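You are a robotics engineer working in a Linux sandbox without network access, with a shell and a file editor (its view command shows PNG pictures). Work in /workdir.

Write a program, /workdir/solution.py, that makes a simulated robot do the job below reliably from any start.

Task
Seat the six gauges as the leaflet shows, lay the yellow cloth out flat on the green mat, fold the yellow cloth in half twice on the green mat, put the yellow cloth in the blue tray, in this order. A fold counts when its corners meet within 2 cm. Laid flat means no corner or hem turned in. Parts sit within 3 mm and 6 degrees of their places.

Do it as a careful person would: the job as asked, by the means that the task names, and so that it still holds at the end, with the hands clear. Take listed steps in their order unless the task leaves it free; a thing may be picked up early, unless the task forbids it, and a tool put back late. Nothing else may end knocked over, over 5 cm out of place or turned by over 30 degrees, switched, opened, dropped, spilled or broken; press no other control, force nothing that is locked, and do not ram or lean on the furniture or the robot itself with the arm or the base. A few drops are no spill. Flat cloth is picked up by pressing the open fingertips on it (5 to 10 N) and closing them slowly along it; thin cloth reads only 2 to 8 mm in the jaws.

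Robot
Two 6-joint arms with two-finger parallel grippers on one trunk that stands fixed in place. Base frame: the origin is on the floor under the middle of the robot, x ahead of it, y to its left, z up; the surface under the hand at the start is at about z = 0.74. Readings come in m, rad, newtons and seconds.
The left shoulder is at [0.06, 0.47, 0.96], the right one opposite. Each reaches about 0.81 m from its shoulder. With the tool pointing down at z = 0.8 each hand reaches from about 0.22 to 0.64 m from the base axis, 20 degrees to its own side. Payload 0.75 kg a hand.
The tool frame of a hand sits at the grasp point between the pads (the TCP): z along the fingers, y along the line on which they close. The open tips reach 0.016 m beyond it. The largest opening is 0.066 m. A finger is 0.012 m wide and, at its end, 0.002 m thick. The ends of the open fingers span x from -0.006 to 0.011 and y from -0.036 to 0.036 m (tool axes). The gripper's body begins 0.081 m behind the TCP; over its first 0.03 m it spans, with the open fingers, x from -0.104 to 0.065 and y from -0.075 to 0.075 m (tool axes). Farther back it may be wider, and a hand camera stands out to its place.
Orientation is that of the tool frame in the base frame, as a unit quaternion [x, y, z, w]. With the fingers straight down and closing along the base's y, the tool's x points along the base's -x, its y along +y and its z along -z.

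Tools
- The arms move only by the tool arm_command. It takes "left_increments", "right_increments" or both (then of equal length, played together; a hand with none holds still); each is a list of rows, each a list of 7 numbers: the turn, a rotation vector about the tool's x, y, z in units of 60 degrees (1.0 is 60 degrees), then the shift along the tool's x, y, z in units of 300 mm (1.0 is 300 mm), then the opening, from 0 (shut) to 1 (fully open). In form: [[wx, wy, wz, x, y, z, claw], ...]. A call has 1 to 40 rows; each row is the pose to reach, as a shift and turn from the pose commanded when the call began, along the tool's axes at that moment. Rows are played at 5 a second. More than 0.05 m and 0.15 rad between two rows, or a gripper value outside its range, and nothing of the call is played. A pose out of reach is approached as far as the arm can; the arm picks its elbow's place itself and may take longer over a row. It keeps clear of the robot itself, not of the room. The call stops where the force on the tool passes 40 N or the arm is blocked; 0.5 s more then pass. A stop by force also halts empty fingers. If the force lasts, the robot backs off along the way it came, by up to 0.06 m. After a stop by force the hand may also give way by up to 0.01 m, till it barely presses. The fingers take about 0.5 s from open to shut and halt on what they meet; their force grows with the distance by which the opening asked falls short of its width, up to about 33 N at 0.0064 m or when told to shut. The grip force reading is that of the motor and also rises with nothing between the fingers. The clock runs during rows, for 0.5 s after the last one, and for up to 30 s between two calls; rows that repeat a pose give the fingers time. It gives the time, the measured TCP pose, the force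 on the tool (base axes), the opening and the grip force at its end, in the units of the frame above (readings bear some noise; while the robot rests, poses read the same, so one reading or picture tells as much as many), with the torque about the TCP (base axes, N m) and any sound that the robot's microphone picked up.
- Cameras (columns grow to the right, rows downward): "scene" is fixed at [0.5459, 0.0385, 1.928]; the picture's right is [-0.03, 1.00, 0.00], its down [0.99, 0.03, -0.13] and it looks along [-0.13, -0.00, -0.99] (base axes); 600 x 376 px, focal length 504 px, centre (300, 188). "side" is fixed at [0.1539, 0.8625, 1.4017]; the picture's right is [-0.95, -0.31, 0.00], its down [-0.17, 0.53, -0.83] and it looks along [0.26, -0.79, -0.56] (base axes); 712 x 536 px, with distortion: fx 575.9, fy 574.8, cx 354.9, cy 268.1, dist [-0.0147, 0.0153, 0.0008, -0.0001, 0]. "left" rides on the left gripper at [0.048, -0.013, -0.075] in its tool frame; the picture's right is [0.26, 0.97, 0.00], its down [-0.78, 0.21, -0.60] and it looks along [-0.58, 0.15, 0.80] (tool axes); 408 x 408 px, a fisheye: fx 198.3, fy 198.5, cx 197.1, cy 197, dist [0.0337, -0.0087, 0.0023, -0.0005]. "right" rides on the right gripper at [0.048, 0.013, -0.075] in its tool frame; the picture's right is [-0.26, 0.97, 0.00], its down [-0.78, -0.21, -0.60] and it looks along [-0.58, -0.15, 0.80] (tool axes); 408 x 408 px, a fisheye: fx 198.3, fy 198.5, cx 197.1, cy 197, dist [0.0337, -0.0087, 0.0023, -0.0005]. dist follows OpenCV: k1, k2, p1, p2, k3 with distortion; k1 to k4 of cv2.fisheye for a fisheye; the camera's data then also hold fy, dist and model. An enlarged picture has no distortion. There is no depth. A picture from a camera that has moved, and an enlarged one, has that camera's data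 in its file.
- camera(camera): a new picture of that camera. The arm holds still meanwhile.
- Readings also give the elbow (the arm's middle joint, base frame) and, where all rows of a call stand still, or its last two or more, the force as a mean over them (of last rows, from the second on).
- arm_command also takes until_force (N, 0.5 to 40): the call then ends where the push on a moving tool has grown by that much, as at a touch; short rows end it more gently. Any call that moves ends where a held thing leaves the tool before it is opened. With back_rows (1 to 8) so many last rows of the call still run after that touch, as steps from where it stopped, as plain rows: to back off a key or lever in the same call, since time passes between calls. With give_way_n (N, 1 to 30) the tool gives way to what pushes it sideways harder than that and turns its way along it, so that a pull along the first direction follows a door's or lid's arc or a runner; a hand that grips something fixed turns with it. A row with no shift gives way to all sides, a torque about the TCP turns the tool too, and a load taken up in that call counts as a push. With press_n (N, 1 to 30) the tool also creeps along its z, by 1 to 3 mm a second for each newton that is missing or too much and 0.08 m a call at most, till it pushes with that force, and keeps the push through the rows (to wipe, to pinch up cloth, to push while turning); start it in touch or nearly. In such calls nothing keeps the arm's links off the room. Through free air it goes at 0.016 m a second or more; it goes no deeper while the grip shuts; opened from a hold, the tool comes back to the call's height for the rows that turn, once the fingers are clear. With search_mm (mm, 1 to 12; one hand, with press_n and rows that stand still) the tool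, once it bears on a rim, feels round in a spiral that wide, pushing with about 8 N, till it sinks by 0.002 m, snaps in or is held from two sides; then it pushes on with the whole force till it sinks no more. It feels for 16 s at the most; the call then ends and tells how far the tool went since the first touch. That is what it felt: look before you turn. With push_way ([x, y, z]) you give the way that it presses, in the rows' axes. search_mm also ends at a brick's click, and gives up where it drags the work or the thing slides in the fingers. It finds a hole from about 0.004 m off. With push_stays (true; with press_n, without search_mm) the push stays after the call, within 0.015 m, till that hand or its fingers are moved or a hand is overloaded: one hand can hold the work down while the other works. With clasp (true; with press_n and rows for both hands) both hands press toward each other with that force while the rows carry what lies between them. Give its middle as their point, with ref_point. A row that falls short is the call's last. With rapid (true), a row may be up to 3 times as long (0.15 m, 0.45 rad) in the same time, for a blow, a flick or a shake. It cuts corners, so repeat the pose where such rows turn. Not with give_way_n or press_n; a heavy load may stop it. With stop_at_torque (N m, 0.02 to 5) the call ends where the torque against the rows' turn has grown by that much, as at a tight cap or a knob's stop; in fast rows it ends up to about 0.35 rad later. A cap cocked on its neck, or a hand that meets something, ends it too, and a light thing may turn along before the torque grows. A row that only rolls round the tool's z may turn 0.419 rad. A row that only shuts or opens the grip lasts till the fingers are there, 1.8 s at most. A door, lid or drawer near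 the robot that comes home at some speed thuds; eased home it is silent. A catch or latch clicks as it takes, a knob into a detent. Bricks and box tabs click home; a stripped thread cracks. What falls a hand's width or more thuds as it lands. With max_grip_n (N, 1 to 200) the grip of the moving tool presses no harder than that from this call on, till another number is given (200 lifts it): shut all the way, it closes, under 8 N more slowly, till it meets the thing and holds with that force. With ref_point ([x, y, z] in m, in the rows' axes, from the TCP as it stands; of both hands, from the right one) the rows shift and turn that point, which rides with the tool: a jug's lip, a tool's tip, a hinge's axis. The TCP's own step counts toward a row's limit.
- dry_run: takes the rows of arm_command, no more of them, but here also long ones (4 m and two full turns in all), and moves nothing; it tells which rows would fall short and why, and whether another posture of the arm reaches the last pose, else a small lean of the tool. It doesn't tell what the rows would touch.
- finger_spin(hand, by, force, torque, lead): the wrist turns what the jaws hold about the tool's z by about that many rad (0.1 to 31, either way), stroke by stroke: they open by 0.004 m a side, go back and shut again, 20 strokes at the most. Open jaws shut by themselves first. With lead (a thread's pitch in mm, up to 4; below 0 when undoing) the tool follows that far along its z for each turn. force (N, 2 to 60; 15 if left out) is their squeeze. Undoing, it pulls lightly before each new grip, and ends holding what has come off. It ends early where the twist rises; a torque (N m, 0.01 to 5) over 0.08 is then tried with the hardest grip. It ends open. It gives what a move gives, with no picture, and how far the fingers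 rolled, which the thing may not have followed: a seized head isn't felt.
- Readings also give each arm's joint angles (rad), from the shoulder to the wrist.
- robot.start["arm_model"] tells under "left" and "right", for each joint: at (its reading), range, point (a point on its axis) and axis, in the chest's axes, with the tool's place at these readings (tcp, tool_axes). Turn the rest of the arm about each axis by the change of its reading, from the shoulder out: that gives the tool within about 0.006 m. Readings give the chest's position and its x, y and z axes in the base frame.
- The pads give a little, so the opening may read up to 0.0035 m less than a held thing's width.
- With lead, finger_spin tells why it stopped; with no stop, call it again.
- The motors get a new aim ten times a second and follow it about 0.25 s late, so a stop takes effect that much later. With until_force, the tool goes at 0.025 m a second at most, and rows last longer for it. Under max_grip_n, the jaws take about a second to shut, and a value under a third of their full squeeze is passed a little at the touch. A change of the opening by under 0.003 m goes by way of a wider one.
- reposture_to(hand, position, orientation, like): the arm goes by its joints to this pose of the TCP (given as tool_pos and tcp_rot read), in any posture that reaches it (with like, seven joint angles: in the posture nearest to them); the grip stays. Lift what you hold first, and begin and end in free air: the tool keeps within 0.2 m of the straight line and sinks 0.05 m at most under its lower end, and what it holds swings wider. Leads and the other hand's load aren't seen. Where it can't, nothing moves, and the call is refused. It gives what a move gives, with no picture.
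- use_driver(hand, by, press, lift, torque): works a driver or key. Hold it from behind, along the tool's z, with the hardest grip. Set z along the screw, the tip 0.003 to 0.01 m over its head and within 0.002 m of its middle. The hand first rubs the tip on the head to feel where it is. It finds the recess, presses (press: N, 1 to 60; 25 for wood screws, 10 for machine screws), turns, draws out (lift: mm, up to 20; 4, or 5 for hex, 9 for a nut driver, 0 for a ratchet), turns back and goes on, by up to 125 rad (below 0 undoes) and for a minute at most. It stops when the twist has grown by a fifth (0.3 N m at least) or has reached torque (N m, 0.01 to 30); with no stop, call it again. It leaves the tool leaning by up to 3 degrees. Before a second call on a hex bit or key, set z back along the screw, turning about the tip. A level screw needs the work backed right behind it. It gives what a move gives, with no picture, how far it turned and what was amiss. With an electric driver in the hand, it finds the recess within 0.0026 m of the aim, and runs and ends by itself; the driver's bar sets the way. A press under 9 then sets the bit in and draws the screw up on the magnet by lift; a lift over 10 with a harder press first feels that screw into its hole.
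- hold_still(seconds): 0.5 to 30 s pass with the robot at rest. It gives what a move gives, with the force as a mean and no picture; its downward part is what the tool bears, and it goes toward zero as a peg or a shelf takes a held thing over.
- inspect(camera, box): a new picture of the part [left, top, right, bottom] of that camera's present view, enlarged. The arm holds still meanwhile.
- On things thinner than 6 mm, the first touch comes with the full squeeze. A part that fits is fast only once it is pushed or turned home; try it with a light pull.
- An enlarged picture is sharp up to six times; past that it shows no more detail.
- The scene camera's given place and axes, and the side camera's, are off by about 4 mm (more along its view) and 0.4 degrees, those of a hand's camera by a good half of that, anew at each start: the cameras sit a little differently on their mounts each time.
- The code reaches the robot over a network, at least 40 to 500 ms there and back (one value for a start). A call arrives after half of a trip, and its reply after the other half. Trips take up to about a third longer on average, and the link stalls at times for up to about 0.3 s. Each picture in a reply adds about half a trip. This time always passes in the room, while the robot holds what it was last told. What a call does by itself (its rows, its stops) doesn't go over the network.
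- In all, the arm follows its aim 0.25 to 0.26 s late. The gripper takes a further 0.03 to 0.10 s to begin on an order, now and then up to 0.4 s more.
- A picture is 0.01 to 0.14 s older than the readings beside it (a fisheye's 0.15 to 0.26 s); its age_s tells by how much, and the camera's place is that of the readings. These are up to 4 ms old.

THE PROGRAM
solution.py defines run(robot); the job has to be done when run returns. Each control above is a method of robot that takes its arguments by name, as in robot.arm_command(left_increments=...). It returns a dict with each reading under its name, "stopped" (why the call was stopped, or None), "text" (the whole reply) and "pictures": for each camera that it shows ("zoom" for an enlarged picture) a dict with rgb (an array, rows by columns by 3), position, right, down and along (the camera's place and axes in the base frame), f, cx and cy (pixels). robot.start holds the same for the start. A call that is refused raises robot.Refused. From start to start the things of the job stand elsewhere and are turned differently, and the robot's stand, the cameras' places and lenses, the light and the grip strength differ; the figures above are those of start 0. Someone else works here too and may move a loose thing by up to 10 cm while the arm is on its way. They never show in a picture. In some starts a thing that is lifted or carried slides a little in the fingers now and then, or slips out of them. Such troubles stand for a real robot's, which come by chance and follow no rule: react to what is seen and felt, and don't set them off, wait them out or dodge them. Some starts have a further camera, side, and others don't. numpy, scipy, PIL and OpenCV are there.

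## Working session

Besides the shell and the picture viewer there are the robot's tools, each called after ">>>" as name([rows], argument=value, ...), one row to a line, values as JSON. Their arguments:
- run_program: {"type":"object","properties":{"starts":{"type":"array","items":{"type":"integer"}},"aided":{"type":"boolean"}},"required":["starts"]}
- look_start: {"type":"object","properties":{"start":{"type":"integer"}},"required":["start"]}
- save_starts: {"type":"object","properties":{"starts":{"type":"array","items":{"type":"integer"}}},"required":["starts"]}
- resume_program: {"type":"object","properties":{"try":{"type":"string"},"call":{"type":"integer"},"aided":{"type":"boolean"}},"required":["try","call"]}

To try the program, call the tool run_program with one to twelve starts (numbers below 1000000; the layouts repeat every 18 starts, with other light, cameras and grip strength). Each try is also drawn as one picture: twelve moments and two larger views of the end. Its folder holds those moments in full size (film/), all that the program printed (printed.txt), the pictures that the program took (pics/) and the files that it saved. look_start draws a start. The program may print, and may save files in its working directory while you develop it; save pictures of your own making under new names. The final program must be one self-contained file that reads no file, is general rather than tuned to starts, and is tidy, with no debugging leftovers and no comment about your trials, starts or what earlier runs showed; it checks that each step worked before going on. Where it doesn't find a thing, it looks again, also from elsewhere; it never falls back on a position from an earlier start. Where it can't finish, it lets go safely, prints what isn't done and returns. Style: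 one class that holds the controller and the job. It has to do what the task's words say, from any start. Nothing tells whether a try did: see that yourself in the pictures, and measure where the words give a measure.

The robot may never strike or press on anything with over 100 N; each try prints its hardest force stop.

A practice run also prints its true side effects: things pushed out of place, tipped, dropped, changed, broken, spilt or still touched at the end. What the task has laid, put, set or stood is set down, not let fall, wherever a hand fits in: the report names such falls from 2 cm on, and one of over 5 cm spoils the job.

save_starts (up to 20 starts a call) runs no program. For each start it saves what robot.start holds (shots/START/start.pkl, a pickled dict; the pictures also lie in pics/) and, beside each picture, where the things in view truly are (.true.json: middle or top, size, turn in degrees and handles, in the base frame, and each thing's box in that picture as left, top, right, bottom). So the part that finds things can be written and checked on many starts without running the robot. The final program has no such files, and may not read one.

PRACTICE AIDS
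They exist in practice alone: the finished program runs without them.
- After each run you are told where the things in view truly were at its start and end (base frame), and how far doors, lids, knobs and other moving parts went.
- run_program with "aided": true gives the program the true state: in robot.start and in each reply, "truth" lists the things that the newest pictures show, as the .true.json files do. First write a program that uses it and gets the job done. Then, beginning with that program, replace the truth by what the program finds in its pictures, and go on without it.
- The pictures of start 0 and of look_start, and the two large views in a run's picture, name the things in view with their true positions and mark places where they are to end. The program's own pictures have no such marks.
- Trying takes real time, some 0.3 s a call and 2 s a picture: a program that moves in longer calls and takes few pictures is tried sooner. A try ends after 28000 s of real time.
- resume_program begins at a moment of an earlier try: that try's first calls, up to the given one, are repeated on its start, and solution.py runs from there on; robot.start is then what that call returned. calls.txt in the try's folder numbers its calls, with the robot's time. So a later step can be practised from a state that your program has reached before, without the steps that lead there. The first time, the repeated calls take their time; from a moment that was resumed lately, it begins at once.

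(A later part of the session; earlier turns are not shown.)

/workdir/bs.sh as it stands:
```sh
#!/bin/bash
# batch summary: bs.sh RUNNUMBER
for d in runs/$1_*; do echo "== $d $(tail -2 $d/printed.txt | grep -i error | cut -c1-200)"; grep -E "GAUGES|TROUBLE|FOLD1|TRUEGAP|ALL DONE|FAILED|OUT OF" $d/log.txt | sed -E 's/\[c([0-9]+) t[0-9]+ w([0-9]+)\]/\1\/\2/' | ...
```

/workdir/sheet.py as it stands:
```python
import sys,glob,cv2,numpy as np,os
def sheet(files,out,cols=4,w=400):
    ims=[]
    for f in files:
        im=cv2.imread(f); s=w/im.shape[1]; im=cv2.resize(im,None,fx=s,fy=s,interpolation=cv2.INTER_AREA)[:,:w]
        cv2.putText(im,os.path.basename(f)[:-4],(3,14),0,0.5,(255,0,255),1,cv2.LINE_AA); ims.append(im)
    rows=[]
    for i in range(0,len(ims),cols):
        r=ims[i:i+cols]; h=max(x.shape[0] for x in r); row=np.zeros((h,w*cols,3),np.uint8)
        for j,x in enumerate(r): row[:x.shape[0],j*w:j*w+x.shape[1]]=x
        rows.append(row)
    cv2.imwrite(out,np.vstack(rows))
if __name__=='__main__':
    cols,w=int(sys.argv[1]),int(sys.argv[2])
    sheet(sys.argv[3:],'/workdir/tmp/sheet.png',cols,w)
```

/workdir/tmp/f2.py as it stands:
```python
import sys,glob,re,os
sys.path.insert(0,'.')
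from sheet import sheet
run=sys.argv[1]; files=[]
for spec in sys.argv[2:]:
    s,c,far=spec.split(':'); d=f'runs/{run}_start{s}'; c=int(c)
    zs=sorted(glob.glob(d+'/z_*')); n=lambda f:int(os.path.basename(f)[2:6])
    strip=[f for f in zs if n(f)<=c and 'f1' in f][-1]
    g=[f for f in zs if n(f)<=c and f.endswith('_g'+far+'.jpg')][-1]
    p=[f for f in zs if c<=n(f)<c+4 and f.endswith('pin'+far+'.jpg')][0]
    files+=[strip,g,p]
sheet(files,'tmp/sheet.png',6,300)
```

View /workdir/tmp/sheet.png

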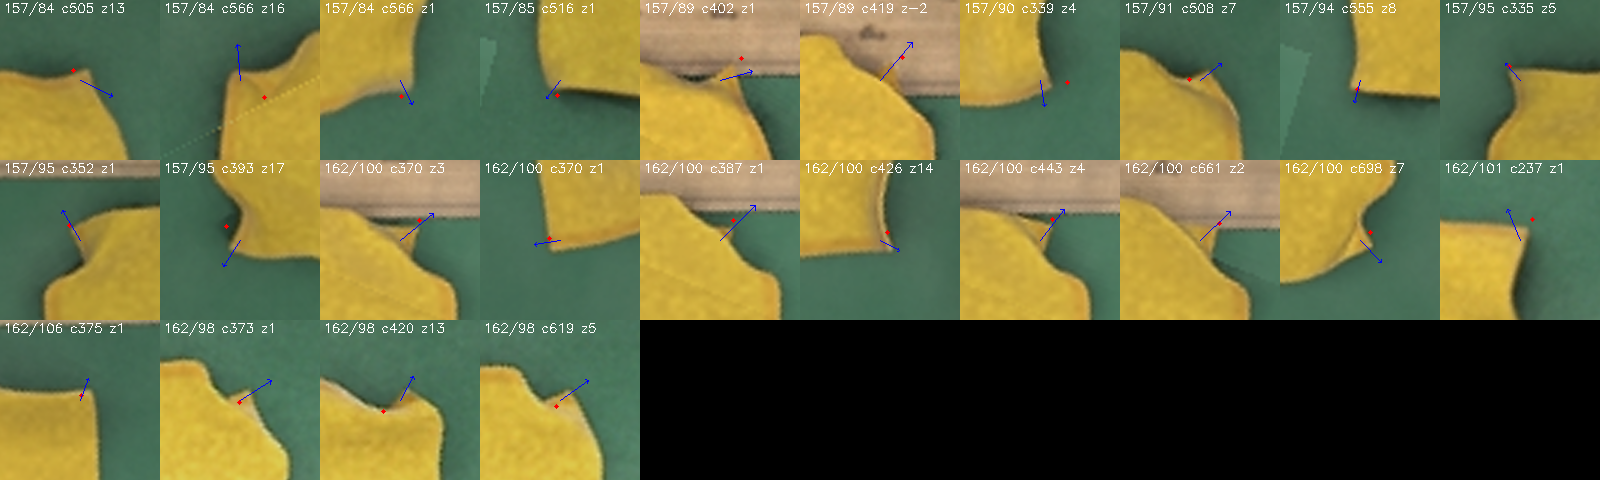

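>>> run_program(starts=[108,109,110,111,112,113,114,115,116,117,118,119], aided=true)

```text
start 108: the program ran to its end; ended at 651 s after 336 calls; force stops 2, the hardest at 40 N; side effects: none; picture: runs/163_start108/film.png
truly, at the start (base frame, m): green plug gauge middle [0.396, 0.455, 0.778], turned 117.0 degrees; orange plug gauge middle [0.449, 0.182, 0.778], turned -88.0 degrees; blue plug gauge middle [0.429, 0.287, 0.778], turned 132.0 degrees; black plug gauge middle [0.367, 0.279, 0.778], turned -102.0 degrees; small ring gauge middle [0.382, 0.208, 0.748], turned -111.0 degrees; large ring gauge middle [0.416, 0.368, 0.75], turned -20.0 degrees; yellow cloth middle [0.371, -0.418, 0.763], its own corners [[0.286, -0.414, 0.754], [0.326, -0.487, 0.742], [0.335, -0.472, 0.775], [0.435, -0.321, 0.741]], 20% lying open; green mat top [0.461, -0.03, 0.743], turned 90.0 degrees; cloth tray top [0.586, -0.365, 0.744], turned -90.0 degrees; gauge stand middle [0.536, 0.305, 0.762], turned -90.0 degrees; blue tray middle [0.586, -0.365, 0.755], turned -90.0 degrees
truly, at the end (base frame, m): green plug gauge middle [0.396, 0.455, 0.778], turned 117.0 degrees; orange plug gauge middle [0.449, 0.182, 0.778], turned -88.0 degrees; blue plug gauge middle [0.429, 0.287, 0.778], turned 132.0 degrees; black plug gauge middle [0.367, 0.279, 0.778], turned -102.0 degrees; small ring gauge middle [0.382, 0.208, 0.748], turned -111.0 degrees; large ring gauge middle [0.416, 0.368, 0.75], turned -20.0 degrees; yellow cloth middle [0.536, -0.038, 0.753], its own corners [[0.58, 0.124, 0.748], [0.429, -0.019, 0.744], [0.603, -0.22, 0.745], [0.451, -0.032, 0.744]], 40% lying open; green mat top [0.461, -0.03, 0.743], turned 90.0 degrees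; cloth tray top [0.586, -0.365, 0.744], turned -90.0 degrees; leaflet middle [0.784, -0.018, 0.873], turned -93.0 degrees; blue tray middle [0.586, -0.365, 0.755], turned -90.0 degrees; gauge stand middle [0.536, 0.305, 0.762], turned -90.0 degrees
Trying again: a pose is out of reach
Trying again: stopped in row 16 (left hand): the arm was blocked (arm near the other arm); the commanded pose is now the measured one

start 109: the program ran to its end; ended at 675 s after 308 calls; force stops 0; side effects: none; picture: runs/163_start109/film.png
truly, at the start (base frame, m): green plug gauge middle [0.341, 0.231, 0.778], turned -74.0 degrees; orange plug gauge middle [0.33, 0.326, 0.778], turned -102.0 degrees; blue plug gauge middle [0.43, 0.564, 0.778], turned 67.0 degrees; black plug gauge middle [0.47, 0.445, 0.778], turned -1.0 degrees; small ring gauge middle [0.372, 0.417, 0.748], turned -155.0 degrees; large ring gauge middle [0.526, 0.507, 0.75], turned 5.0 degrees; yellow cloth middle [0.414, -0.378, 0.759], its own corners [[0.354, -0.329, 0.765], [0.393, -0.428, 0.742], [0.354, -0.422, 0.741], [0.449, -0.274, 0.741]], 19% lying open; green mat top [0.511, 0.02, 0.743], turned 90.0 degrees; cloth tray top [0.636, -0.315, 0.744], turned -90.0 degrees; gauge stand middle [0.586, 0.355, 0.762], turned -90.0 degrees
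truly, at the end (base frame, m): green plug gauge middle [0.341, 0.231, 0.778], turned -74.0 degrees; orange plug gauge middle [0.33, 0.326, 0.778], turned -102.0 degrees; blue plug gauge middle [0.43, 0.564, 0.778], turned 67.0 degrees; black plug gauge middle [0.47, 0.445, 0.778], turned -1.0 degrees; small ring gauge middle [0.372, 0.417, 0.748], turned -155.0 degrees; large ring gauge middle [0.526, 0.507, 0.75], turned 5.0 degrees; yellow cloth middle [0.499, 0.006, 0.745], its own corners [[0.64, -0.141, 0.744], [0.366, -0.127, 0.744], [0.352, 0.145, 0.751], [0.637, 0.147, 0.744]], 96% lying open; green mat top [0.511, 0.02, 0.743], turned 90.0 degrees; cloth tray top [0.636, -0.315, 0.744], turned -90.0 degrees; gauge stand middle [0.586, 0.355, 0.762], turned -90.0 degrees; blue tray middle [0.636, -0.315, 0.755], turned -90.0 degrees

start 110: the program ran to its end; ended at 665 s after 361 calls; force stops 0; side effects: none; picture: runs/163_start110/film.png
truly, at the start (base frame, m): green plug gauge middle [0.304, 0.08, 0.778], turned -22.0 degrees; orange plug gauge middle [0.354, 0.315, 0.778], turned -51.0 degrees; blue plug gauge middle [0.424, 0.256, 0.778], turned -6.0 degrees; black plug gauge middle [0.32, 0.217, 0.778], turned -40.0 degrees; small ring gauge middle [0.415, 0.347, 0.748], turned -18.0 degrees; large ring gauge middle [0.379, 0.111, 0.75], turned 79.0 degrees; yellow cloth middle [0.389, -0.525, 0.76], its own corners [[0.323, -0.466, 0.767], [0.364, -0.608, 0.742], [0.347, -0.574, 0.783], [0.394, -0.398, 0.741]], 23% lying open; green mat top [0.461, -0.13, 0.743], turned 90.0 degrees; cloth tray top [0.586, -0.465, 0.744], turned -90.0 degrees; gauge stand middle [0.536, 0.205, 0.762], turned -90.0 degrees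; blue tray middle [0.586, -0.465, 0.755], turned -90.0 degrees
truly, at the end (base frame, m): green plug gauge middle [0.304, 0.08, 0.778], turned -22.0 degrees; orange plug gauge middle [0.354, 0.315, 0.778], turned -51.0 degrees; blue plug gauge middle [0.424, 0.256, 0.778], turned -6.0 degrees; black plug gauge middle [0.32, 0.217, 0.778], turned -40.0 degrees; small ring gauge middle [0.415, 0.347, 0.748], turned -18.0 degrees; large ring gauge middle [0.379, 0.111, 0.75], turned 79.0 degrees; yellow cloth middle [0.44, -0.12, 0.745], its own corners [[0.298, -0.262, 0.754], [0.299, 0.012, 0.744], [0.584, 0.027, 0.744], [0.587, -0.266, 0.75]], 97% lying open; green mat top [0.461, -0.13, 0.743], turned 90.0 degrees; cloth tray top [0.586, -0.465, 0.744], turned -90.0 degrees
Trying again: stopped in row 30 (right hand): the held thing left the tool; the commanded pose is now the measured one

start 111: the program ran to its end; ended at 683 s after 357 calls; force stops 0; side effects: none; picture: runs/163_start111/film.png
truly, at the start (base frame, m): green plug gauge middle [0.359, 0.158, 0.778], turned 139.0 degrees; orange plug gauge middle [0.404, 0.238, 0.778], turned 56.0 degrees; blue plug gauge middle [0.359, 0.373, 0.778], turned 77.0 degrees; black plug gauge middle [0.493, 0.293, 0.778], turned -75.0 degrees; small ring gauge middle [0.341, 0.296, 0.748], turned 77.0 degrees; large ring gauge middle [0.483, 0.192, 0.75], turned -93.0 degrees; yellow cloth middle [0.414, -0.431, 0.757], its own corners [[0.323, -0.428, 0.741], [0.39, -0.515, 0.742], [0.428, -0.516, 0.77], [0.453, -0.299, 0.742]], 28% lying open; green mat top [0.511, -0.08, 0.743], turned 90.0 degrees; cloth tray top [0.636, -0.415, 0.744], turned -90.0 degrees; blue tray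 middle [0.636, -0.415, 0.755], turned -90.0 degrees
truly, at the end (base frame, m): green plug gauge middle [0.359, 0.158, 0.778], turned 139.0 degrees; orange plug gauge middle [0.404, 0.238, 0.778], turned 56.0 degrees; blue plug gauge middle [0.359, 0.373, 0.778], turned 77.0 degrees; black plug gauge middle [0.493, 0.293, 0.778], turned -75.0 degrees; small ring gauge middle [0.341, 0.296, 0.748], turned 77.0 degrees; large ring gauge middle [0.483, 0.192, 0.75], turned -93.0 degrees; yellow cloth middle [0.605, -0.065, 0.761], its own corners [[0.623, -0.08, 0.744], [0.602, -0.005, 0.755], [0.623, -0.009, 0.754], [0.616, -0.113, 0.757]], 20% lying open; green mat top [0.511, -0.08, 0.743], turned 90.0 degrees; cloth tray top [0.636, -0.415, 0.744], turned -90.0 degrees; gauge stand middle [0.586, 0.255, 0.762], turned -90.0 degrees; leaflet middle [0.858, -0.043, 0.873], turned -89.0 degrees; blue tray middle [0.636, -0.415, 0.755], turned -90.0 degrees

start 112: the program ran to its end; ended at 728 s after 409 calls; force stops 0; side effects: none; picture: runs/163_start112/film.png
truly, at the start (base frame, m): green plug gauge middle [0.548, 0.409, 0.778], turned 90.0 degrees; orange plug gauge middle [0.392, 0.222, 0.778], turned 108.0 degrees; blue plug gauge middle [0.465, 0.452, 0.778], turned -143.0 degrees; black plug gauge middle [0.409, 0.29, 0.778], turned 135.0 degrees; small ring gauge middle [0.524, 0.319, 0.748], turned 100.0 degrees; large ring gauge middle [0.52, 0.237, 0.75], turned 157.0 degrees; yellow cloth middle [0.467, -0.405, 0.766], its own corners [[0.391, -0.392, 0.777], [0.472, -0.473, 0.742], [0.438, -0.471, 0.764], [0.486, -0.292, 0.741]], 19% lying open; green mat top [0.561, -0.03, 0.743], turned 90.0 degrees; cloth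 tray top [0.686, -0.365, 0.744], turned -90.0 degrees
truly, at the end (base frame, m): green plug gauge middle [0.548, 0.409, 0.778], turned 90.0 degrees; orange plug gauge middle [0.392, 0.222, 0.778], turned 108.0 degrees; blue plug gauge middle [0.465, 0.452, 0.778], turned -143.0 degrees; black plug gauge middle [0.409, 0.29, 0.778], turned 135.0 degrees; small ring gauge middle [0.524, 0.319, 0.748], turned 100.0 degrees; large ring gauge middle [0.52, 0.237, 0.75], turned 157.0 degrees; yellow cloth middle [0.593, 0.001, 0.761], its own corners [[0.575, -0.064, 0.755], [0.493, 0.0, 0.754], [0.479, 0.003, 0.744], [0.667, -0.102, 0.757]], 28% lying open; green mat top [0.561, -0.03, 0.743], turned 90.0 degrees; cloth tray top [0.686, -0.365, 0.744], turned -90.0 degrees; leaflet middle [0.877, -0.008, 0.873], turned -92.0 degrees; gauge stand middle [0.636, 0.305, 0.762], turned -90.0 degrees; blue tray middle [0.686, -0.365, 0.755], turned -90.0 degrees
Trying again: a pose is out of reach
Trying again: stopped in row 6 (right hand): the held thing left the tool; the commanded pose is now the measured one
Trying again: the right hand does not hold the cloth

start 113: the program ran to its end; ended at 676 s after 372 calls; force stops 0; side effects: none; picture: runs/163_start113/film.png
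truly, at the start (base frame, m): green plug gauge middle [0.396, 0.424, 0.778], turned -175.0 degrees; orange plug gauge middle [0.29, 0.346, 0.778], turned 66.0 degrees; blue plug gauge middle [0.465, 0.57, 0.778], turned 43.0 degrees; black plug gauge middle [0.312, 0.459, 0.778], turned 74.0 degrees; small ring gauge middle [0.324, 0.541, 0.748], turned 170.0 degrees; large ring gauge middle [0.391, 0.348, 0.75], turned -123.0 degrees; yellow cloth middle [0.321, -0.278, 0.762], its own corners [[0.28, -0.208, 0.763], [0.29, -0.348, 0.742], [0.268, -0.312, 0.785], [0.364, -0.171, 0.741]], 21% lying open; green mat top [0.461, 0.07, 0.743], turned 90.0 degrees; cloth tray top [0.586, -0.265, 0.744], turned -90.0 degrees; gauge stand middle [0.536, 0.405, 0.762], turned -90.0 degrees; knurled spindle nut middle [0.506, 0.64, 0.749], turned -90.0 degrees
truly, at the end (base frame, m): green plug gauge middle [0.396, 0.424, 0.778], turned -175.0 degrees; orange plug gauge middle [0.29, 0.346, 0.778], turned 66.0 degrees; blue plug gauge middle [0.465, 0.57, 0.778], turned 43.0 degrees; black plug gauge middle [0.312, 0.459, 0.778], turned 74.0 degrees; small ring gauge middle [0.324, 0.541, 0.748], turned 170.0 degrees; large ring gauge middle [0.391, 0.348, 0.75], turned -123.0 degrees; yellow cloth middle [0.508, 0.063, 0.745], its own corners [[0.377, 0.217, 0.745], [0.365, -0.078, 0.744], [0.588, -0.087, 0.746], [0.571, 0.199, 0.747]], 85% lying open; green mat top [0.461, 0.07, 0.743], turned 90.0 degrees; cloth tray top [0.586, -0.265, 0.744], turned -90.0 degrees
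Trying again: the cloth cannot be laid within reach
Trying again: the cloth cannot be laid within reach
Trying again: the cloth cannot be laid within reach
Trying again: the cloth cannot be laid within reach
Trying again: the cloth cannot be laid within reach
Trying again: the cloth cannot be laid within reach
Trying again: the cloth cannot be laid within reach
Trying again: the cloth cannot be laid within reach
Trying again: the cloth cannot be laid within reach

start 114: the program ran to its end; ended at 676 s after 407 calls; force stops 4, the hardest at 40 N; side effects: none; picture: runs/163_start114/film.png
truly, at the start (base frame, m): green plug gauge middle [0.294, 0.396, 0.778], turned 69.0 degrees; orange plug gauge middle [0.315, 0.206, 0.778], turned -22.0 degrees; blue plug gauge middle [0.388, 0.423, 0.778], turned 13.0 degrees; black plug gauge middle [0.303, 0.263, 0.778], turned -62.0 degrees; small ring gauge middle [0.421, 0.352, 0.748], turned 102.0 degrees; large ring gauge middle [0.43, 0.277, 0.75], turned -69.0 degrees; yellow cloth middle [0.384, -0.365, 0.762], its own corners [[0.311, -0.377, 0.755], [0.346, -0.46, 0.742], [0.34, -0.42, 0.781], [0.427, -0.267, 0.741]], 21% lying open; green mat top [0.461, -0.03, 0.743], turned 90.0 degrees; cloth tray top [0.586, -0.365, 0.744], turned -90.0 degrees; gauge stand middle [0.536, 0.305, 0.762], turned -90.0 degrees
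truly, at the end (base frame, m): green plug gauge middle [0.294, 0.396, 0.778], turned 69.0 degrees; orange plug gauge middle [0.315, 0.206, 0.778], turned -22.0 degrees; blue plug gauge middle [0.388, 0.423, 0.778], turned 13.0 degrees; black plug gauge middle [0.303, 0.263, 0.778], turned -62.0 degrees; small ring gauge middle [0.421, 0.352, 0.748], turned 102.0 degrees; large ring gauge middle [0.43, 0.277, 0.75], turned -69.0 degrees; yellow cloth middle [0.408, -0.083, 0.75], its own corners [[0.5, -0.105, 0.748], [0.475, -0.125, 0.746], [0.484, -0.143, 0.749], [0.509, -0.073, 0.744]], 28% lying open; green mat top [0.461, -0.03, 0.743], turned 90.0 degrees; cloth tray top [0.586, -0.365, 0.744], turned -90.0 degrees; blue tray middle [0.586, -0.365, 0.755], turned -90.0 degrees; leaflet middle [0.812, -0.044, 0.873], turned -91.0 degrees; gauge stand middle [0.536, 0.305, 0.762], turned -90.0 degrees
Trying again: stopped in row 2 (right hand): the held thing left the tool; the commanded pose is now the measured one
Trying again: stopped in row 9 (left hand): the force on the tool passed its limit at 40 N (the readings are from after the stop) (hand on the other arm); the commanded pose is now the measured one

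start 115: the program ran to its end; ended at 619 s after 335 calls; force stops 0; side effects: none; picture: runs/163_start115/film.png
truly, at the start (base frame, m): green plug gauge middle [0.484, 0.467, 0.778], turned 177.0 degrees; orange plug gauge middle [0.368, 0.253, 0.778], turned -34.0 degrees; blue plug gauge middle [0.544, 0.392, 0.778], turned 83.0 degrees; black plug gauge middle [0.435, 0.273, 0.778], turned -10.0 degrees; small ring gauge middle [0.456, 0.35, 0.748], turned 23.0 degrees; large ring gauge middle [0.429, 0.206, 0.75], turned -86.0 degrees; yellow cloth middle [0.392, -0.421, 0.762], its own corners [[0.32, -0.421, 0.77], [0.367, -0.497, 0.742], [0.356, -0.473, 0.777], [0.414, -0.316, 0.741]], 20% lying open; green mat top [0.511, -0.08, 0.743], turned 90.0 degrees; cloth tray top [0.636, -0.415, 0.744], turned -90.0 degrees
truly, at the end (base frame, m): green plug gauge middle [0.484, 0.467, 0.778], turned 177.0 degrees; orange plug gauge middle [0.368, 0.253, 0.778], turned -34.0 degrees; blue plug gauge middle [0.544, 0.392, 0.778], turned 83.0 degrees; black plug gauge middle [0.435, 0.273, 0.778], turned -10.0 degrees; small ring gauge middle [0.456, 0.35, 0.748], turned 23.0 degrees; large ring gauge middle [0.429, 0.206, 0.75], turned -86.0 degrees; yellow cloth middle [0.615, -0.394, 0.749], its own corners [[0.695, -0.337, 0.751], [0.694, -0.338, 0.753], [0.684, -0.327, 0.745], [0.685, -0.325, 0.746]], 27% lying open; green mat top [0.511, -0.08, 0.743], turned 90.0 degrees; cloth tray top [0.636, -0.415, 0.744], turned -90.0 degrees
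All done.

start 116: the program ran to its end; ended at 621 s after 315 calls; force stops 0; side effects: none; picture: runs/163_start116/film.png
truly, at the start (base frame, m): green plug gauge middle [0.49, 0.268, 0.778], turned -117.0 degrees; orange plug gauge middle [0.485, 0.221, 0.778], turned 19.0 degrees; blue plug gauge middle [0.331, 0.305, 0.778], turned -124.0 degrees; black plug gauge middle [0.34, 0.245, 0.778], turned -2.0 degrees; small ring gauge middle [0.446, 0.375, 0.748], turned 133.0 degrees; large ring gauge middle [0.476, 0.478, 0.75], turned 43.0 degrees; yellow cloth middle [0.382, -0.397, 0.761], its own corners [[0.317, -0.393, 0.763], [0.343, -0.469, 0.742], [0.319, -0.442, 0.769], [0.428, -0.301, 0.741]], 20% lying open; green mat top [0.511, -0.03, 0.743], turned 90.0 degrees; cloth tray top [0.636, -0.365, 0.744], turned -90.0 degrees; gauge stand middle [0.586, 0.305, 0.762], turned -90.0 degrees
truly, at the end (base frame, m): green plug gauge middle [0.49, 0.268, 0.778], turned -117.0 degrees; orange plug gauge middle [0.485, 0.221, 0.778], turned 19.0 degrees; blue plug gauge middle [0.331, 0.305, 0.778], turned -124.0 degrees; black plug gauge middle [0.34, 0.245, 0.778], turned -2.0 degrees; small ring gauge middle [0.446, 0.375, 0.748], turned 133.0 degrees; large ring gauge middle [0.476, 0.478, 0.75], turned 43.0 degrees; yellow cloth middle [0.504, -0.024, 0.745], its own corners [[0.64, 0.127, 0.747], [0.351, 0.11, 0.75], [0.363, -0.171, 0.751], [0.643, -0.162, 0.765]], 96% lying open; green mat top [0.511, -0.03, 0.743], turned 90.0 degrees; cloth tray top [0.636, -0.365, 0.744], turned -90.0 degrees; gauge stand middle [0.586, 0.305, 0.762], turned -90.0 degrees; blue tray middle [0.636, -0.365, 0.755], turned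 -90.0 degrees
Trying again: stopped in row 12 (right hand): the held thing left the tool; the commanded pose is now the measured one

start 117: the program ran to its end; ended at 662 s after 329 calls; force stops 0; side effects: none; picture: runs/163_start117/film.png
truly, at the start (base frame, m): green plug gauge middle [0.307, 0.277, 0.778], turned 156.0 degrees; orange plug gauge middle [0.371, 0.408, 0.778], turned 45.0 degrees; blue plug gauge middle [0.406, 0.279, 0.778], turned -116.0 degrees; black plug gauge middle [0.29, 0.517, 0.778], turned -46.0 degrees; small ring gauge middle [0.443, 0.486, 0.748], turned 22.0 degrees; large ring gauge middle [0.301, 0.215, 0.75], turned 109.0 degrees; yellow cloth middle [0.4, -0.42, 0.763], its own corners [[0.307, -0.442, 0.751], [0.355, -0.51, 0.742], [0.355, -0.478, 0.781], [0.47, -0.29, 0.743]], 25% lying open; green mat top [0.461, -0.03, 0.743], turned 90.0 degrees; cloth tray top [0.586, -0.365, 0.744], turned -90.0 degrees; gauge stand middle [0.536, 0.305, 0.762], turned -90.0 degrees; blue tray middle [0.586, -0.365, 0.755], turned -90.0 degrees
truly, at the end (base frame, m): green plug gauge middle [0.307, 0.277, 0.778], turned 156.0 degrees; orange plug gauge middle [0.371, 0.408, 0.778], turned 45.0 degrees; blue plug gauge middle [0.406, 0.279, 0.778], turned -116.0 degrees; black plug gauge middle [0.29, 0.517, 0.778], turned -46.0 degrees; small ring gauge middle [0.443, 0.486, 0.748], turned 22.0 degrees; large ring gauge middle [0.301, 0.215, 0.75], turned 109.0 degrees; yellow cloth middle [0.463, -0.039, 0.744], its own corners [[0.594, -0.194, 0.747], [0.309, -0.174, 0.746], [0.327, 0.116, 0.749], [0.613, 0.09, 0.744]], 99% lying open; green mat top [0.461, -0.03, 0.743], turned 90.0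 degrees; cloth tray top [0.586, -0.365, 0.744], turned -90.0 degrees

start 118: the program ran to its end; ended at 709 s after 368 calls; force stops 1, the hardest at 40 N; side effects: none; picture: runs/163_start118/film.png
truly, at the start (base frame, m): green plug gauge middle [0.439, 0.33, 0.778], turned -18.0 degrees; orange plug gauge middle [0.383, 0.235, 0.778], turned 7.0 degrees; blue plug gauge middle [0.54, 0.399, 0.778], turned 71.0 degrees; black plug gauge middle [0.468, 0.26, 0.778], turned 7.0 degrees; small ring gauge middle [0.485, 0.468, 0.748], turned 75.0 degrees; large ring gauge middle [0.53, 0.251, 0.75], turned 88.0 degrees; yellow cloth middle [0.457, -0.421, 0.761], its own corners [[0.392, -0.425, 0.773], [0.47, -0.495, 0.742], [0.448, -0.486, 0.743], [0.451, -0.3, 0.741]], 21% lying open; green mat top [0.561, -0.03, 0.743], turned 90.0 degrees; cloth tray top [0.686, -0.365, 0.744], turned -90.0 degrees
truly, at the end (base frame, m): green plug gauge middle [0.439, 0.33, 0.778], turned -18.0 degrees; orange plug gauge middle [0.383, 0.235, 0.778], turned 7.0 degrees; blue plug gauge middle [0.54, 0.399, 0.778], turned 71.0 degrees; black plug gauge middle [0.468, 0.26, 0.778], turned 7.0 degrees; small ring gauge middle [0.485, 0.468, 0.748], turned 75.0 degrees; large ring gauge middle [0.53, 0.251, 0.75], turned 88.0 degrees; yellow cloth middle [0.604, -0.028, 0.754], its own corners [[0.674, 0.13, 0.744], [0.501, -0.018, 0.75], [0.65, -0.178, 0.767], [0.505, -0.038, 0.744]], 35% lying open; green mat top [0.561, -0.03, 0.743], turned 90.0 degrees; cloth tray top [0.686, -0.365, 0.744], turned -90.0 degrees; leaflet middle [0.864, 0.035, 0.873], turned -90.0 degrees; gauge stand middle [0.636, 0.305, 0.762], turned -90.0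 degrees; blue tray middle [0.686, -0.365, 0.755], turned -90.0 degrees
Trying again: stopped in row 2 (left hand): the held thing left the tool; the commanded pose is now the measured one
Trying again: a pose is out of reach
Trying again: stopped in row 6 (right hand): the held thing left the tool; the commanded pose is now the measured one

start 119: the program ran to its end; ended at 639 s after 331 calls; force stops 1, the hardest at 40 N; side effects: none; picture: runs/163_start119/film.png
truly, at the start (base frame, m): green plug gauge middle [0.415, 0.409, 0.778], turned 58.0 degrees; orange plug gauge middle [0.345, 0.155, 0.778], turned -159.0 degrees; blue plug gauge middle [0.331, 0.231, 0.778], turned 63.0 degrees; black plug gauge middle [0.43, 0.14, 0.778], turned 1.0 degrees; small ring gauge middle [0.335, 0.406, 0.748], turned -140.0 degrees; large ring gauge middle [0.422, 0.241, 0.75], turned 90.0 degrees; yellow cloth middle [0.362, -0.429, 0.763], its own corners [[0.284, -0.436, 0.756], [0.348, -0.496, 0.742], [0.31, -0.474, 0.768], [0.378, -0.315, 0.741]], 20% lying open; green mat top [0.461, -0.08, 0.743], turned 90.0 degrees; cloth tray top [0.586, -0.415, 0.744], turned -90.0 degrees; gauge stand middle [0.536, 0.255, 0.762], turned -90.0 degrees; blue tray middle [0.586, -0.415, 0.755], turned -90.0 degrees
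truly, at the end (base frame, m): green plug gauge middle [0.415, 0.409, 0.778], turned 58.0 degrees; orange plug gauge middle [0.345, 0.155, 0.778], turned -159.0 degrees; blue plug gauge middle [0.331, 0.231, 0.778], turned 63.0 degrees; black plug gauge middle [0.43, 0.14, 0.778], turned 1.0 degrees; small ring gauge middle [0.335, 0.406, 0.748], turned -140.0 degrees; large ring gauge middle [0.422, 0.241, 0.75], turned 90.0 degrees; yellow cloth middle [0.519, -0.108, 0.748], its own corners [[0.668, -0.24, 0.742], [0.39, -0.226, 0.759], [0.373, 0.037, 0.744], [0.649, -0.002, 0.744]], 84% lying open; green mat top [0.461, -0.08, 0.743], turned 90.0 degrees; cloth tray top [0.586, -0.415, 0.744], turned -90.0 degrees; leaflet middle [0.802, -0.054, 0.873], turned -95.0 degrees; gauge stand middle [0.536, 0.255, 0.762], turned -90.0 degrees; blue tray middle [0.586, -0.415, 0.755], turned -90.0 degrees
Trying again: stopped in row 3 (right hand): the held thing left the tool; the commanded pose is now the measured one
Trying again: a pose is out of reach
```

```bash
cd /workdir; ./bs.sh 163; for d in runs/163_start*; do echo "== $d"; grep -h -E "PINCH [0-9]|NEAT|QK|OFFSETS|HALF|SLIDE" $d/log.txt | sed -E 's/ t[0-9]+ w[0-9]+//' | cut -c1-120; done
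```

```text
== runs/163_start108 
24/31 GAUGES DONE 0;95/283 TROUBLE a pose is out of reach;149/436 TROUBLE stopped in row 16 (left hand): the arm was blocked (arm near the other arm;206/608 FOLD1;264/899 TRUEGAP 0 True False 34 31;336/1314 OUT OF TIME;
  areas: 0.16 0.39 0.70 0.71 0.71 0.73 0.72 0.72 0.81 0.96 0.49 0.48 0.26 0.28 0.19 
== runs/163_start109 
24/32 GAUGES DONE 0;211/765 FOLD1;308/1187 OUT OF TIME;
  areas: 0.15 0.22 0.24 0.52 0.68 0.78 0.93 0.95 0.77 0.96 0.97 0.48 0.47 0.91 0.91 0.83 
== runs/163_start110 
34/44 GAUGES DONE 0;45/87 TROUBLE stopped in row 30 (right hand): the held thing left the tool; the commanded ;361/1168 OUT OF TIME;
  areas: 0.20 0.16 0.23 0.53 0.81 0.92 0.92 0.86 0.94 0.95 0.93 0.74 0.86 0.67 0.94 0.95 0.89 0.95 
== runs/163_start111 
23/25 GAUGES DONE 0;254/908 FOLD1;323/1212 TRUEGAP 0 False False 83 83;357/1396 OUT OF TIME;
  areas: 0.25 0.36 0.43 0.43 0.43 0.31 0.31 0.32 0.40 0.71 0.95 0.95 0.95 0.49 0.48 0.26 
== runs/163_start112 
26/33 GAUGES DONE 0;118/339 FOLD1;154/430 TROUBLE a pose is out of reach;195/545 TRUEGAP 0 True False 38 37;211/614 TROUBLE stopped in row 6 (right hand): the held thing left the tool; the commanded;305/1054 FOLD1;374/1354 TROUBLE the right hand does not hold the cloth;409/1535 OUT OF TIME;
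  areas: 0.11 0.23 0.64 0.74 0.95 0.47 0.47 0.47 0.27 0.32 0.67 0.64 0.81 0.96 0.48 0.47 0.22 
== runs/163_start113 
25/28 GAUGES DONE 0;165/479 TROUBLE the cloth cannot be laid within reach;192/549 TROUBLE the cloth cannot be laid within reach;217/627 TROUBLE the cloth cannot be laid within reach;242/716 TROUBLE the cloth cannot be laid within reach;267/801 TROUBLE the cloth cannot be laid within reach;292/890 TROUBLE the cloth cannot be laid within reach;317/967 TROUBLE the cloth cannot be laid within reach;342/1057 TROUBLE the cloth cannot be laid within reach;368/1146 TROUBLE the cloth cannot be laid within reach;372/1150 OUT OF TIME;
  areas: 0.10 0.34 0.65 0.65 0.66 0.67 0.70 0.70 0.82 0.82 0.83 0.83 0.83 0.83 0.84 0.84 0.83 0.83 0.84 0.84 0.84 0.84 0.84 
== runs/163_start114 
22/24 GAUGES DONE 0;170/549 TROUBLE stopped in row 2 (right hand): the held thing left the tool; the commanded;299/1035 FOLD1;390/1338 TRUEGAP 0 True False 70 70;404/1385 TROUBLE stopped in row 9 (left hand): the force on the tool passed its limit at 4;407/1393 OUT OF TIME;
  areas: 0.18 0.23 0.23 0.22 0.38 0.41 0.65 0.61 0.50 0.68 0.67 0.80 0.96 0.97 0.48 0.47 0.47 0.47 0.27 
== runs/163_start115 
24/26 GAUGES DONE 0;201/566 FOLD1;279/851 TRUEGAP 0 True False 16 12;288/869 TRUEGAP 1 True False 14 10;308/972 TRUEGAP 0 True True 21 19;317/1008 TRUEGAP 1 True True 19 17;326/1038 TRUEGAP 2 True True 19 17;335/1065 TRUEGAP 3 True True 17 16;335/1065 ALL DONE;
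  areas: 0.18 0.28 0.40 0.85 0.90 0.79 0.92 0.79 0.97 0.97 0.48 0.48 0.47 0.47 0.24 0.24 0.22 0.23 0.22 0.22 
== runs/163_start116 
26/32 GAUGES DONE 0;143/388 FOLD1;212/609 TROUBLE stopped in row 12 (right hand): the held thing left the tool; the commande;315/1162 OUT OF TIME;
  areas: 0.18 0.40 0.52 0.77 0.81 0.94 0.97 0.48 0.48 0.48 0.22 0.24 0.44 0.80 
== runs/163_start117 
27/31 GAUGES DONE 0;207/626 FOLD1;265/878 TRUEGAP 0 False False 149 149;329/1157 OUT OF TIME;
  areas: 0.19 0.23 0.54 0.71 0.94 0.78 0.94 0.95 0.83 0.96 0.49 0.49 0.29 0.48 0.96 
== runs/163_start118 
27/31 GAUGES DONE 0;85/222 TROUBLE stopped in row 2 (left hand): the held thing left the tool; the commanded p;251/752 FOLD1;298/929 TROUBLE a pose is out of reach;337/1078 TROUBLE stopped in row 6 (right hand): the held thing left the tool; the commande;368/1240 OUT OF TIME;
  areas: 0.19 0.26 0.46 0.51 0.70 0.93 0.94 0.84 0.93 0.94 0.79 0.93 0.94 0.48 0.49 0.45 0.61 0.25 
== runs/163_start119 
25/31 GAUGES DONE 0;133/379 FOLD1;189/569 TRUEGAP 0 False False 43 43;206/641 TROUBLE stopped in row 3 (right hand): the held thing left the tool; the commanded;214/657 TROUBLE a pose is out of reach;331/1284 OUT OF TIME;
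  areas: 0.14 0.16 0.56 0.77 0.93 0.96 0.48 0.48 0.27 0.23 0.23 0.17 0.31 0.31 0.65 
== runs/163_start108
[c231] OFFSETS [-1. 0. 0. 0.] [-0.85 0.35] 2.6
[c241] OFFSETS [0. 3. 6. 6.] [-0.4 8. ] 9.021e-14
[c251] PINCH 2.8 2.4
[c264] HALF [ 1.1 17.7]
[c264] QK g33 xy31 (-23 21 4) (-12 21 11) (-6 -1 13) (-4 -3 17)
[c264] NEAT? 1.753 17.7 29.8 0.4282
== runs/163_start109
[c235] OFFSETS [-1. -2. -2. -2.] [-1.1 -2.3] 10.4
== runs/163_start110
== runs/163_start111
[c278] OFFSETS [-2. -1. 0. -2.] [-1.45 -1.05] 2.6
[c288] OFFSETS [ 5. 5. 6. -2.] [ 7.5 -0.5] -2.6
[c298] PINCH 0.0 1.6
== runs/163_start112
[c143] OFFSETS [ 0. -4. -2. -1.] [-1.5 -1.9] -2.6
[c153] OFFSETS [0. 3. 4. 7.] [-0.9 7.9] 2.6
[c161] OFFSETS [0. 3. 4. 7.] [-0.9 7.9] 2.6
[c170] PINCH 0.0 2.2
[c195] HALF [13.1 14.1]
[c195] QK g37 xy36 (-1 22 3) (22 17 4) (-12 4 12) (5 -1 5)
[c195] NEAT? 1.424 19.3 19.99 0.4698
[c328] OFFSETS [-1. -3. 0. -2.] [-1.5 -1.5] 2.6
[c338] OFFSETS [1. 6. 7. 4.] [2.5 6.5] 2.6
[c348] PINCH 2.2 0.0
== runs/163_start113
== runs/163_start114
[c324] OFFSETS [ 0. -1. -1. -3.] [ 0.6 -3. ] 7.8
[c334] OFFSETS [ 4. 1. 0. -6.] [ 6. -6.4] 9.021e-14
[c344] OFFSETS [ 6. 4. 1. -2.] [ 7.7 -3.1] 9.021e-14
[c354] OFFSETS [7. 7. 7. 1.] [9.1 1.9] -2.6
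[c365] PINCH 2.0 0.0
[c390] HALF [11.6 2.7]
[c390] QK g70 xy70 (27 -49 1) (-15 6 7) (8 -19 5) (-7 -14 2)
[c390] NEAT? 1.406 11.9 23.91 0.3442
== runs/163_start115
[c224] OFFSETS [ 0. -5. -4. -1.3] [-2. -3.1] 9.021e-14
[c234] OFFSETS [ 7. 1. -2. 0.] [ 6.3 -3.3] 9.021e-14
[c244] OFFSETS [10. 5. 0. 0.] [10.8 -3.2] 9.021e-14
[c254] OFFSETS [ 6. 5. 2. -1.] [ 7.8 -1.8] -2.6
[c266] PINCH 2.2 2.2
[c279] HALF [-3.1 0.1]
[c279] QK g15 xy12 (-8 -4 1) (-1 -6 1) (-11 0 11) (-6 -6 11)
[c279] NEAT? 0.5417 3.15 9.209 0.0118
[c288] HALF [-3.8 0.9]
[c288] QK g13 xy10 (-10 -4 1) (-3 -5 1) (-10 2 10) (-4 -5 6)
[c308] HALF [ 6.2 -15.3]
[c308] QK g20 xy19 (13 -17 2) (15 -17 3) (4 -6 8) (0 -6 11)
[c308] NEAT? 1.087 16.52 15.22 0.3587
[c308] SLIDE
[c317] HALF [ 4. -12.2]
[c317] QK g18 xy17 (10 -16 2) (11 -15 3) (1 -5 8) (-1 -5 10)
[c317] NEAT? 0.934 12.88 15.88 0.3422
[c317] SLIDE
[c326] HALF [ 4.1 -5.2]
[c326] QK g18 xy17 (10 -16 2) (11 -16 3) (0 -5 8) (-1 -5 11)
[c326] NEAT? 0.9699 6.615 16.49 0.2472
== runs/163_start116
[c166] OFFSETS [-1. -3. -3. -3.] [-1.3 -3.7] 9.021e-14
[c176] OFFSETS [ 8. 6. 1. -2.] [10.3 -3.7] 9.021e-14
[c186] OFFSETS [4. 5. 5. 0.] [5.9 1.1] -5.2
[c196] PINCH 2.0 0.8
== runs/163_start117
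[c232] OFFSETS [0. 0. 0. 0.] [0. 0.] 9.021e-14
[c242] OFFSETS [3. 5. 6. 7.] [2.7 7.9] -2.6
[c252] PINCH 2.0 1.4
== runs/163_start118
[c274] OFFSETS [-5. -5. -5. -7.] [-4.3 -6.7] 9.021e-14
[c284] OFFSETS [4. 6. 7. 6.] [4.4 7.2] -2.6
[c294] PINCH 0.0 2.1
== runs/163_start119
[c157] OFFSETS [-3. -4. -2. -3.] [-3.4 -2.6] 9.021e-14
[c167] OFFSETS [3. 7. 6. 3.] [5. 4.6] 9.021e-14
[c176] PINCH 3.2 2.4
```

```bash
cd /workdir; python3 tmp/f2.py 163 111:298:l 112:170:l 118:294:l 112:348:r 114:365:r 116:196:r 117:252:r 119:176:r 108:251:r 115:266:r; for s in 109 110 113 117 118; do echo == $s; grep -h -E "FLAT\?|PAT|DRAW IN|SPREAD|FETCH|STRIP\?|TROUBLE" runs/163_start$s/log.txt | sed -E 's/ t[0-9]+ w[0-9]+//' | cut -c1-110 | tail -24; done
```

```text
== 109
[c91] SPREAD span 0.197 yaw 66.76
[c111] FLAT? 0.6808 [271.7 236.8 225.3 250.4] [10.8 2.3 12.1 2.6]
[c111] SPREAD span 0.2339 yaw 3.109
[c133] FLAT? 0.7842 [297.3 238.7 281.7 250.5] [ 5.1 6.9 10.3 6.8]
[c133] DRAW IN
[c150] PAT [12.2 2.3 8.2 4.5] pat pat
[c166] PAT [12.8 2.2 3.8 3.8]
[c166] FLAT? 0.9554 [291.3 283.5 294.2 299.4] [12.8 2.2 3.8 3.8]
[c166] SPREAD span 0.2605 yaw 89.31
[c184] FLAT? 0.7725 [298.2 241.1 279.4 238.3] [12.1 9.3 4.3 1.7]
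[c184] DRAW IN
[c202] PAT [15.4 1.1 3.7 5.4] pat
[c211] PAT [7.8 0.7 3.9 4.7]
[c211] FLAT? 0.9721 [293.9 296. 295.6 294. ] [7.8 0.7 3.9 4.7]
[c235] STRIP? 0.4834 [290.3 140.3 304.7 150.8] [ 0.8 0.9 12.4 7.1]
[c245] STRIP? 0.47 [292.4 127.7 298.9 153.2] [3.7 0.3 4.9 7.6]
[c245] FLAT? 0.47 [292.4 127.7 298.9 153.2] [3.7 0.3 4.9 7.6]
[c245] SPREAD span 0.2669 yaw 0.8555
[c266] PAT [13.9 4.3 3.3 2.4] pat
[c275] PAT [12.4 4.6 3. 2.2]
[c275] FLAT? 0.9164 [294.4 279. 291.1 278. ] [12.4 4.6 3. 2.2]
[c275] SPREAD span 0.2669 yaw 4.542
[c294] FLAT? 0.8363 [294.1 249.7 294.7 257.9] [3.7 3.5 1.4 1.9]
[c294] DRAW IN
== 110
[c133] PAT [ 2. 26. 2.8 7.7] drag pat
[c149] PAT [ 2.6 26. 2.4 3.5]
[c149] FLAT? 0.9267 [289.3 302.1 298.8 269.1] [ 2.6 26. 2.4 3.5]
[c149] SPREAD span 0.268 yaw 0.567
[c167] FLAT? 0.8631 [294.8 259.6 292.7 264.4] [5.1 4.8 1. 4.2]
[c167] DRAW IN
[c186] PAT [15. 30.8 4.1 6.4] drag pat
[c202] PAT [ 3.5 27.7 2.9 3. ] drag
[c212] PAT [ 3.8 29.3 3.4 4.8]
[c212] FLAT? 0.9388 [283.4 285.9 302.4 294.7] [ 3.8 29.3 3.4 4.8]
[c212] SPREAD span 0.2607 yaw 6.606
[c229] FLAT? 0.7468 [299.9 206.5 287.3 252.3] [ 4.5 7.1 3.2 12. ]
[c229] DRAW IN
[c263] FLAT? 0.8615 [289.5 251.7 292.6 290.5] [ 5.3 31.7 5.2 10.6]
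[c263] SPREAD span 0.2685 yaw 7.466
[c280] FLAT? 0.6705 [288.1 165.2 306.4 249.3] [12.3 10.6 0.3 4.7]
[c280] DRAW IN
[c297] PAT [13.4 40.4 4.5 2.9] pat
[c306] PAT [22.9 34.2 4.7 1.6]
[c306] FLAT? 0.9584 [297.2 294.9 296.1 300. ] [22.9 34.2 4.7 1.6]
[c306] SPREAD span 0.267 yaw -0.7808
[c334] FLAT? 0.8944 [295.5 273.2 296.3 271.8] [12.9 6.7 5.6 5.2]
[c334] DRAW IN
[c354] PAT [12.4 33.3 2.2 6. ] pat
== 113
[c224] FLAT? 0.8315 [295.8 254.3 290.5 253.2] [3. 5.8 1.4 5.8]
[c224] SPREAD span 0.2671 yaw 1.038
[c242] FLAT? 0.8398 [296.4 254.4 294.2 253.8] [3.6 7.4 0.6 1.8]
[c242] TROUBLE the cloth cannot be laid within reach
[c249] FLAT? 0.8396 [296.4 254.2 294.2 254.2] [3.8 7.3 0.6 1.6]
[c249] SPREAD span 0.2672 yaw 1.911
[c267] FLAT? 0.8434 [298.2 254.1 298.2 253.3] [3.3 3.2 2.3 7.2]
[c267] TROUBLE the cloth cannot be laid within reach
[c274] FLAT? 0.8434 [298.3 254.1 298.1 253.2] [3.4 3.2 2. 7.2]
[c274] SPREAD span 0.269 yaw -0.7008
[c292] FLAT? 0.8386 [295.9 254.5 294.1 253.3] [3.5 6.2 2.5 0.9]
[c292] TROUBLE the cloth cannot be laid within reach
[c299] FLAT? 0.8386 [295.9 254.4 294.1 253.4] [3.6 6.1 2.6 1. ]
[c299] SPREAD span 0.2671 yaw -1.798
[c317] FLAT? 0.8417 [297.1 253.8 296.7 254.9] [3.4 4.4 0.7 7.3]
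[c317] TROUBLE the cloth cannot be laid within reach
[c324] FLAT? 0.8416 [297. 253.9 296.7 254.9] [3.3 4.4 0.8 7.4]
[c324] SPREAD span 0.268 yaw -0.3481
[c342] FLAT? 0.842 [296.4 255.5 294.9 252.9] [3.5 5.2 1.5 1.3]
[c342] TROUBLE the cloth cannot be laid within reach
[c349] FLAT? 0.842 [296.4 255.8 294.8 252.7] [3.5 5.2 1.3 1.3]
[c349] SPREAD span 0.2671 yaw -1.57
[c368] FLAT? 0.8433 [297. 256.3 296.8 252.6] [4.4 4.3 0.9 5.1]
[c368] TROUBLE the cloth cannot be laid within reach
== 117
[c69] FLAT? 0.5421 [239.9 185.3 211.2 255.5] [13.5 24.3 14.8 2.9]
[c69] SPREAD span 0.1858 yaw -68.95
[c96] FLAT? 0.7142 [254.5 262.7 258.1 232.1] [4.4 9.6 1.5 3.9]
[c96] DRAW IN
[c114] PAT [ 1.4 0.2 3.5 33.7]
[c114] FLAT? 0.9485 [286.3 293. 299.9 291.6] [ 1.4 0.2 3.5 33.7]
[c114] SPREAD span 0.259 yaw -0.3907
[c133] FLAT? 0.789 [299.2 235.5 289.9 243.9] [11.8 4.4 2. 1.6]
[c133] DRAW IN
[c160] PAT [7.9 0.6 3.4 5.8] pat
[c170] PAT [12.3 0.6 3.4 5.4]
[c170] FLAT? 0.9569 [295.4 275. 297.2 306.5] [12.3 0.6 3.4 5.4]
[c170] SPREAD span 0.2678 yaw -1.089
[c188] FLAT? 0.8336 [299.5 270.1 295.3 230.4] [9.2 3.8 4.6 2.1]
[c188] DRAW IN
[c207] PAT [4.6 0.9 3.7 4.5]
[c207] FLAT? 0.9694 [291. 291.5 300.1 294.4] [4.6 0.9 3.7 4.5]
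[c232] STRIP? 0.4939 [293.4 148.2 298.9 149.3] [ 1.9 0.3 6.7 10.7]
[c242] STRIP? 0.4916 [288.5 149.4 298.6 148.9] [ 1.8 0.6 6.6 14.6]
[c265] FLAT? 0.2948 [144.2 148.2 213.6 164.4] [ 5. 3.8 13.5 21.4]
[c265] SPREAD span 0.1898 yaw 7.13
[c296] FLAT? 0.4834 [276.6 196.6 274.8 120.9] [ 5.3 15.5 12.3 1.3]
[c296] DRAW IN
[c315] PAT [1.6 4.4 6.6 8.8] pat pat
== 118
[c145] FLAT? 0.9416 [291.4 287.8 290. 297.8] [12.6 4.5 7.6 4.6]
[c145] SPREAD span 0.2591 yaw -1.082
[c162] FLAT? 0.8429 [293.9 251.3 292.8 263.5] [12.5 6.3 10.4 7.1]
[c162] DRAW IN
[c181] PAT [13.1 9.6 7.1 5.3] drag drag pat
[c205] PAT [11.2 6. 5. 4.8]
[c205] FLAT? 0.9496 [288.2 292.4 294.5 294.9] [11.2 6. 5. 4.8]
[c205] SPREAD span 0.2612 yaw -1.783
[c223] FLAT? 0.796 [293.7 250.4 292.5 234.6] [5.3 7.2 0.9 2. ]
[c223] DRAW IN
[c241] PAT [ 2.1 4. 5.2 15.3] pat
[c251] PAT [ 2.4 4. 4.2 14.3]
[c251] FLAT? 0.9434 [287.3 283.6 300.5 292.9] [ 2.4 4. 4.2 14.3]
[c274] STRIP? 0.4892 [293.7 149.3 298.4 147.5] [0.7 1.3 7.4 8.9]
[c284] STRIP? 0.4917 [294.4 150.4 297.2 149.9] [ 0.4 2.3 15.3 10.9]
[c298] TROUBLE a pose is out of reach
[c303] STRIP? 0.4515 [288.5 147.8 262.3 148.9] [5.4 7.4 6.5 3.7]
[c303] FLAT? 0.4515 [288.5 147.8 262.3 148.9] [5.4 7.4 6.5 3.7]
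[c303] SPREAD span 0.2524 yaw 2.696
[c327] FLAT? 0.6187 [291.3 177.5 296.2 201. ] [ 6.4 14. 2.2 4.1]
[c327] DRAW IN
[c337] TROUBLE stopped in row 6 (right hand): the held thing left the tool; the commanded pose is now the meas
[c349] FLAT? 0.2549 [296.6 135.3 313.7 30.8] [12.2 1.3 62.7 3.8]
[c349] SPREAD span 0.2409 yaw -11
```

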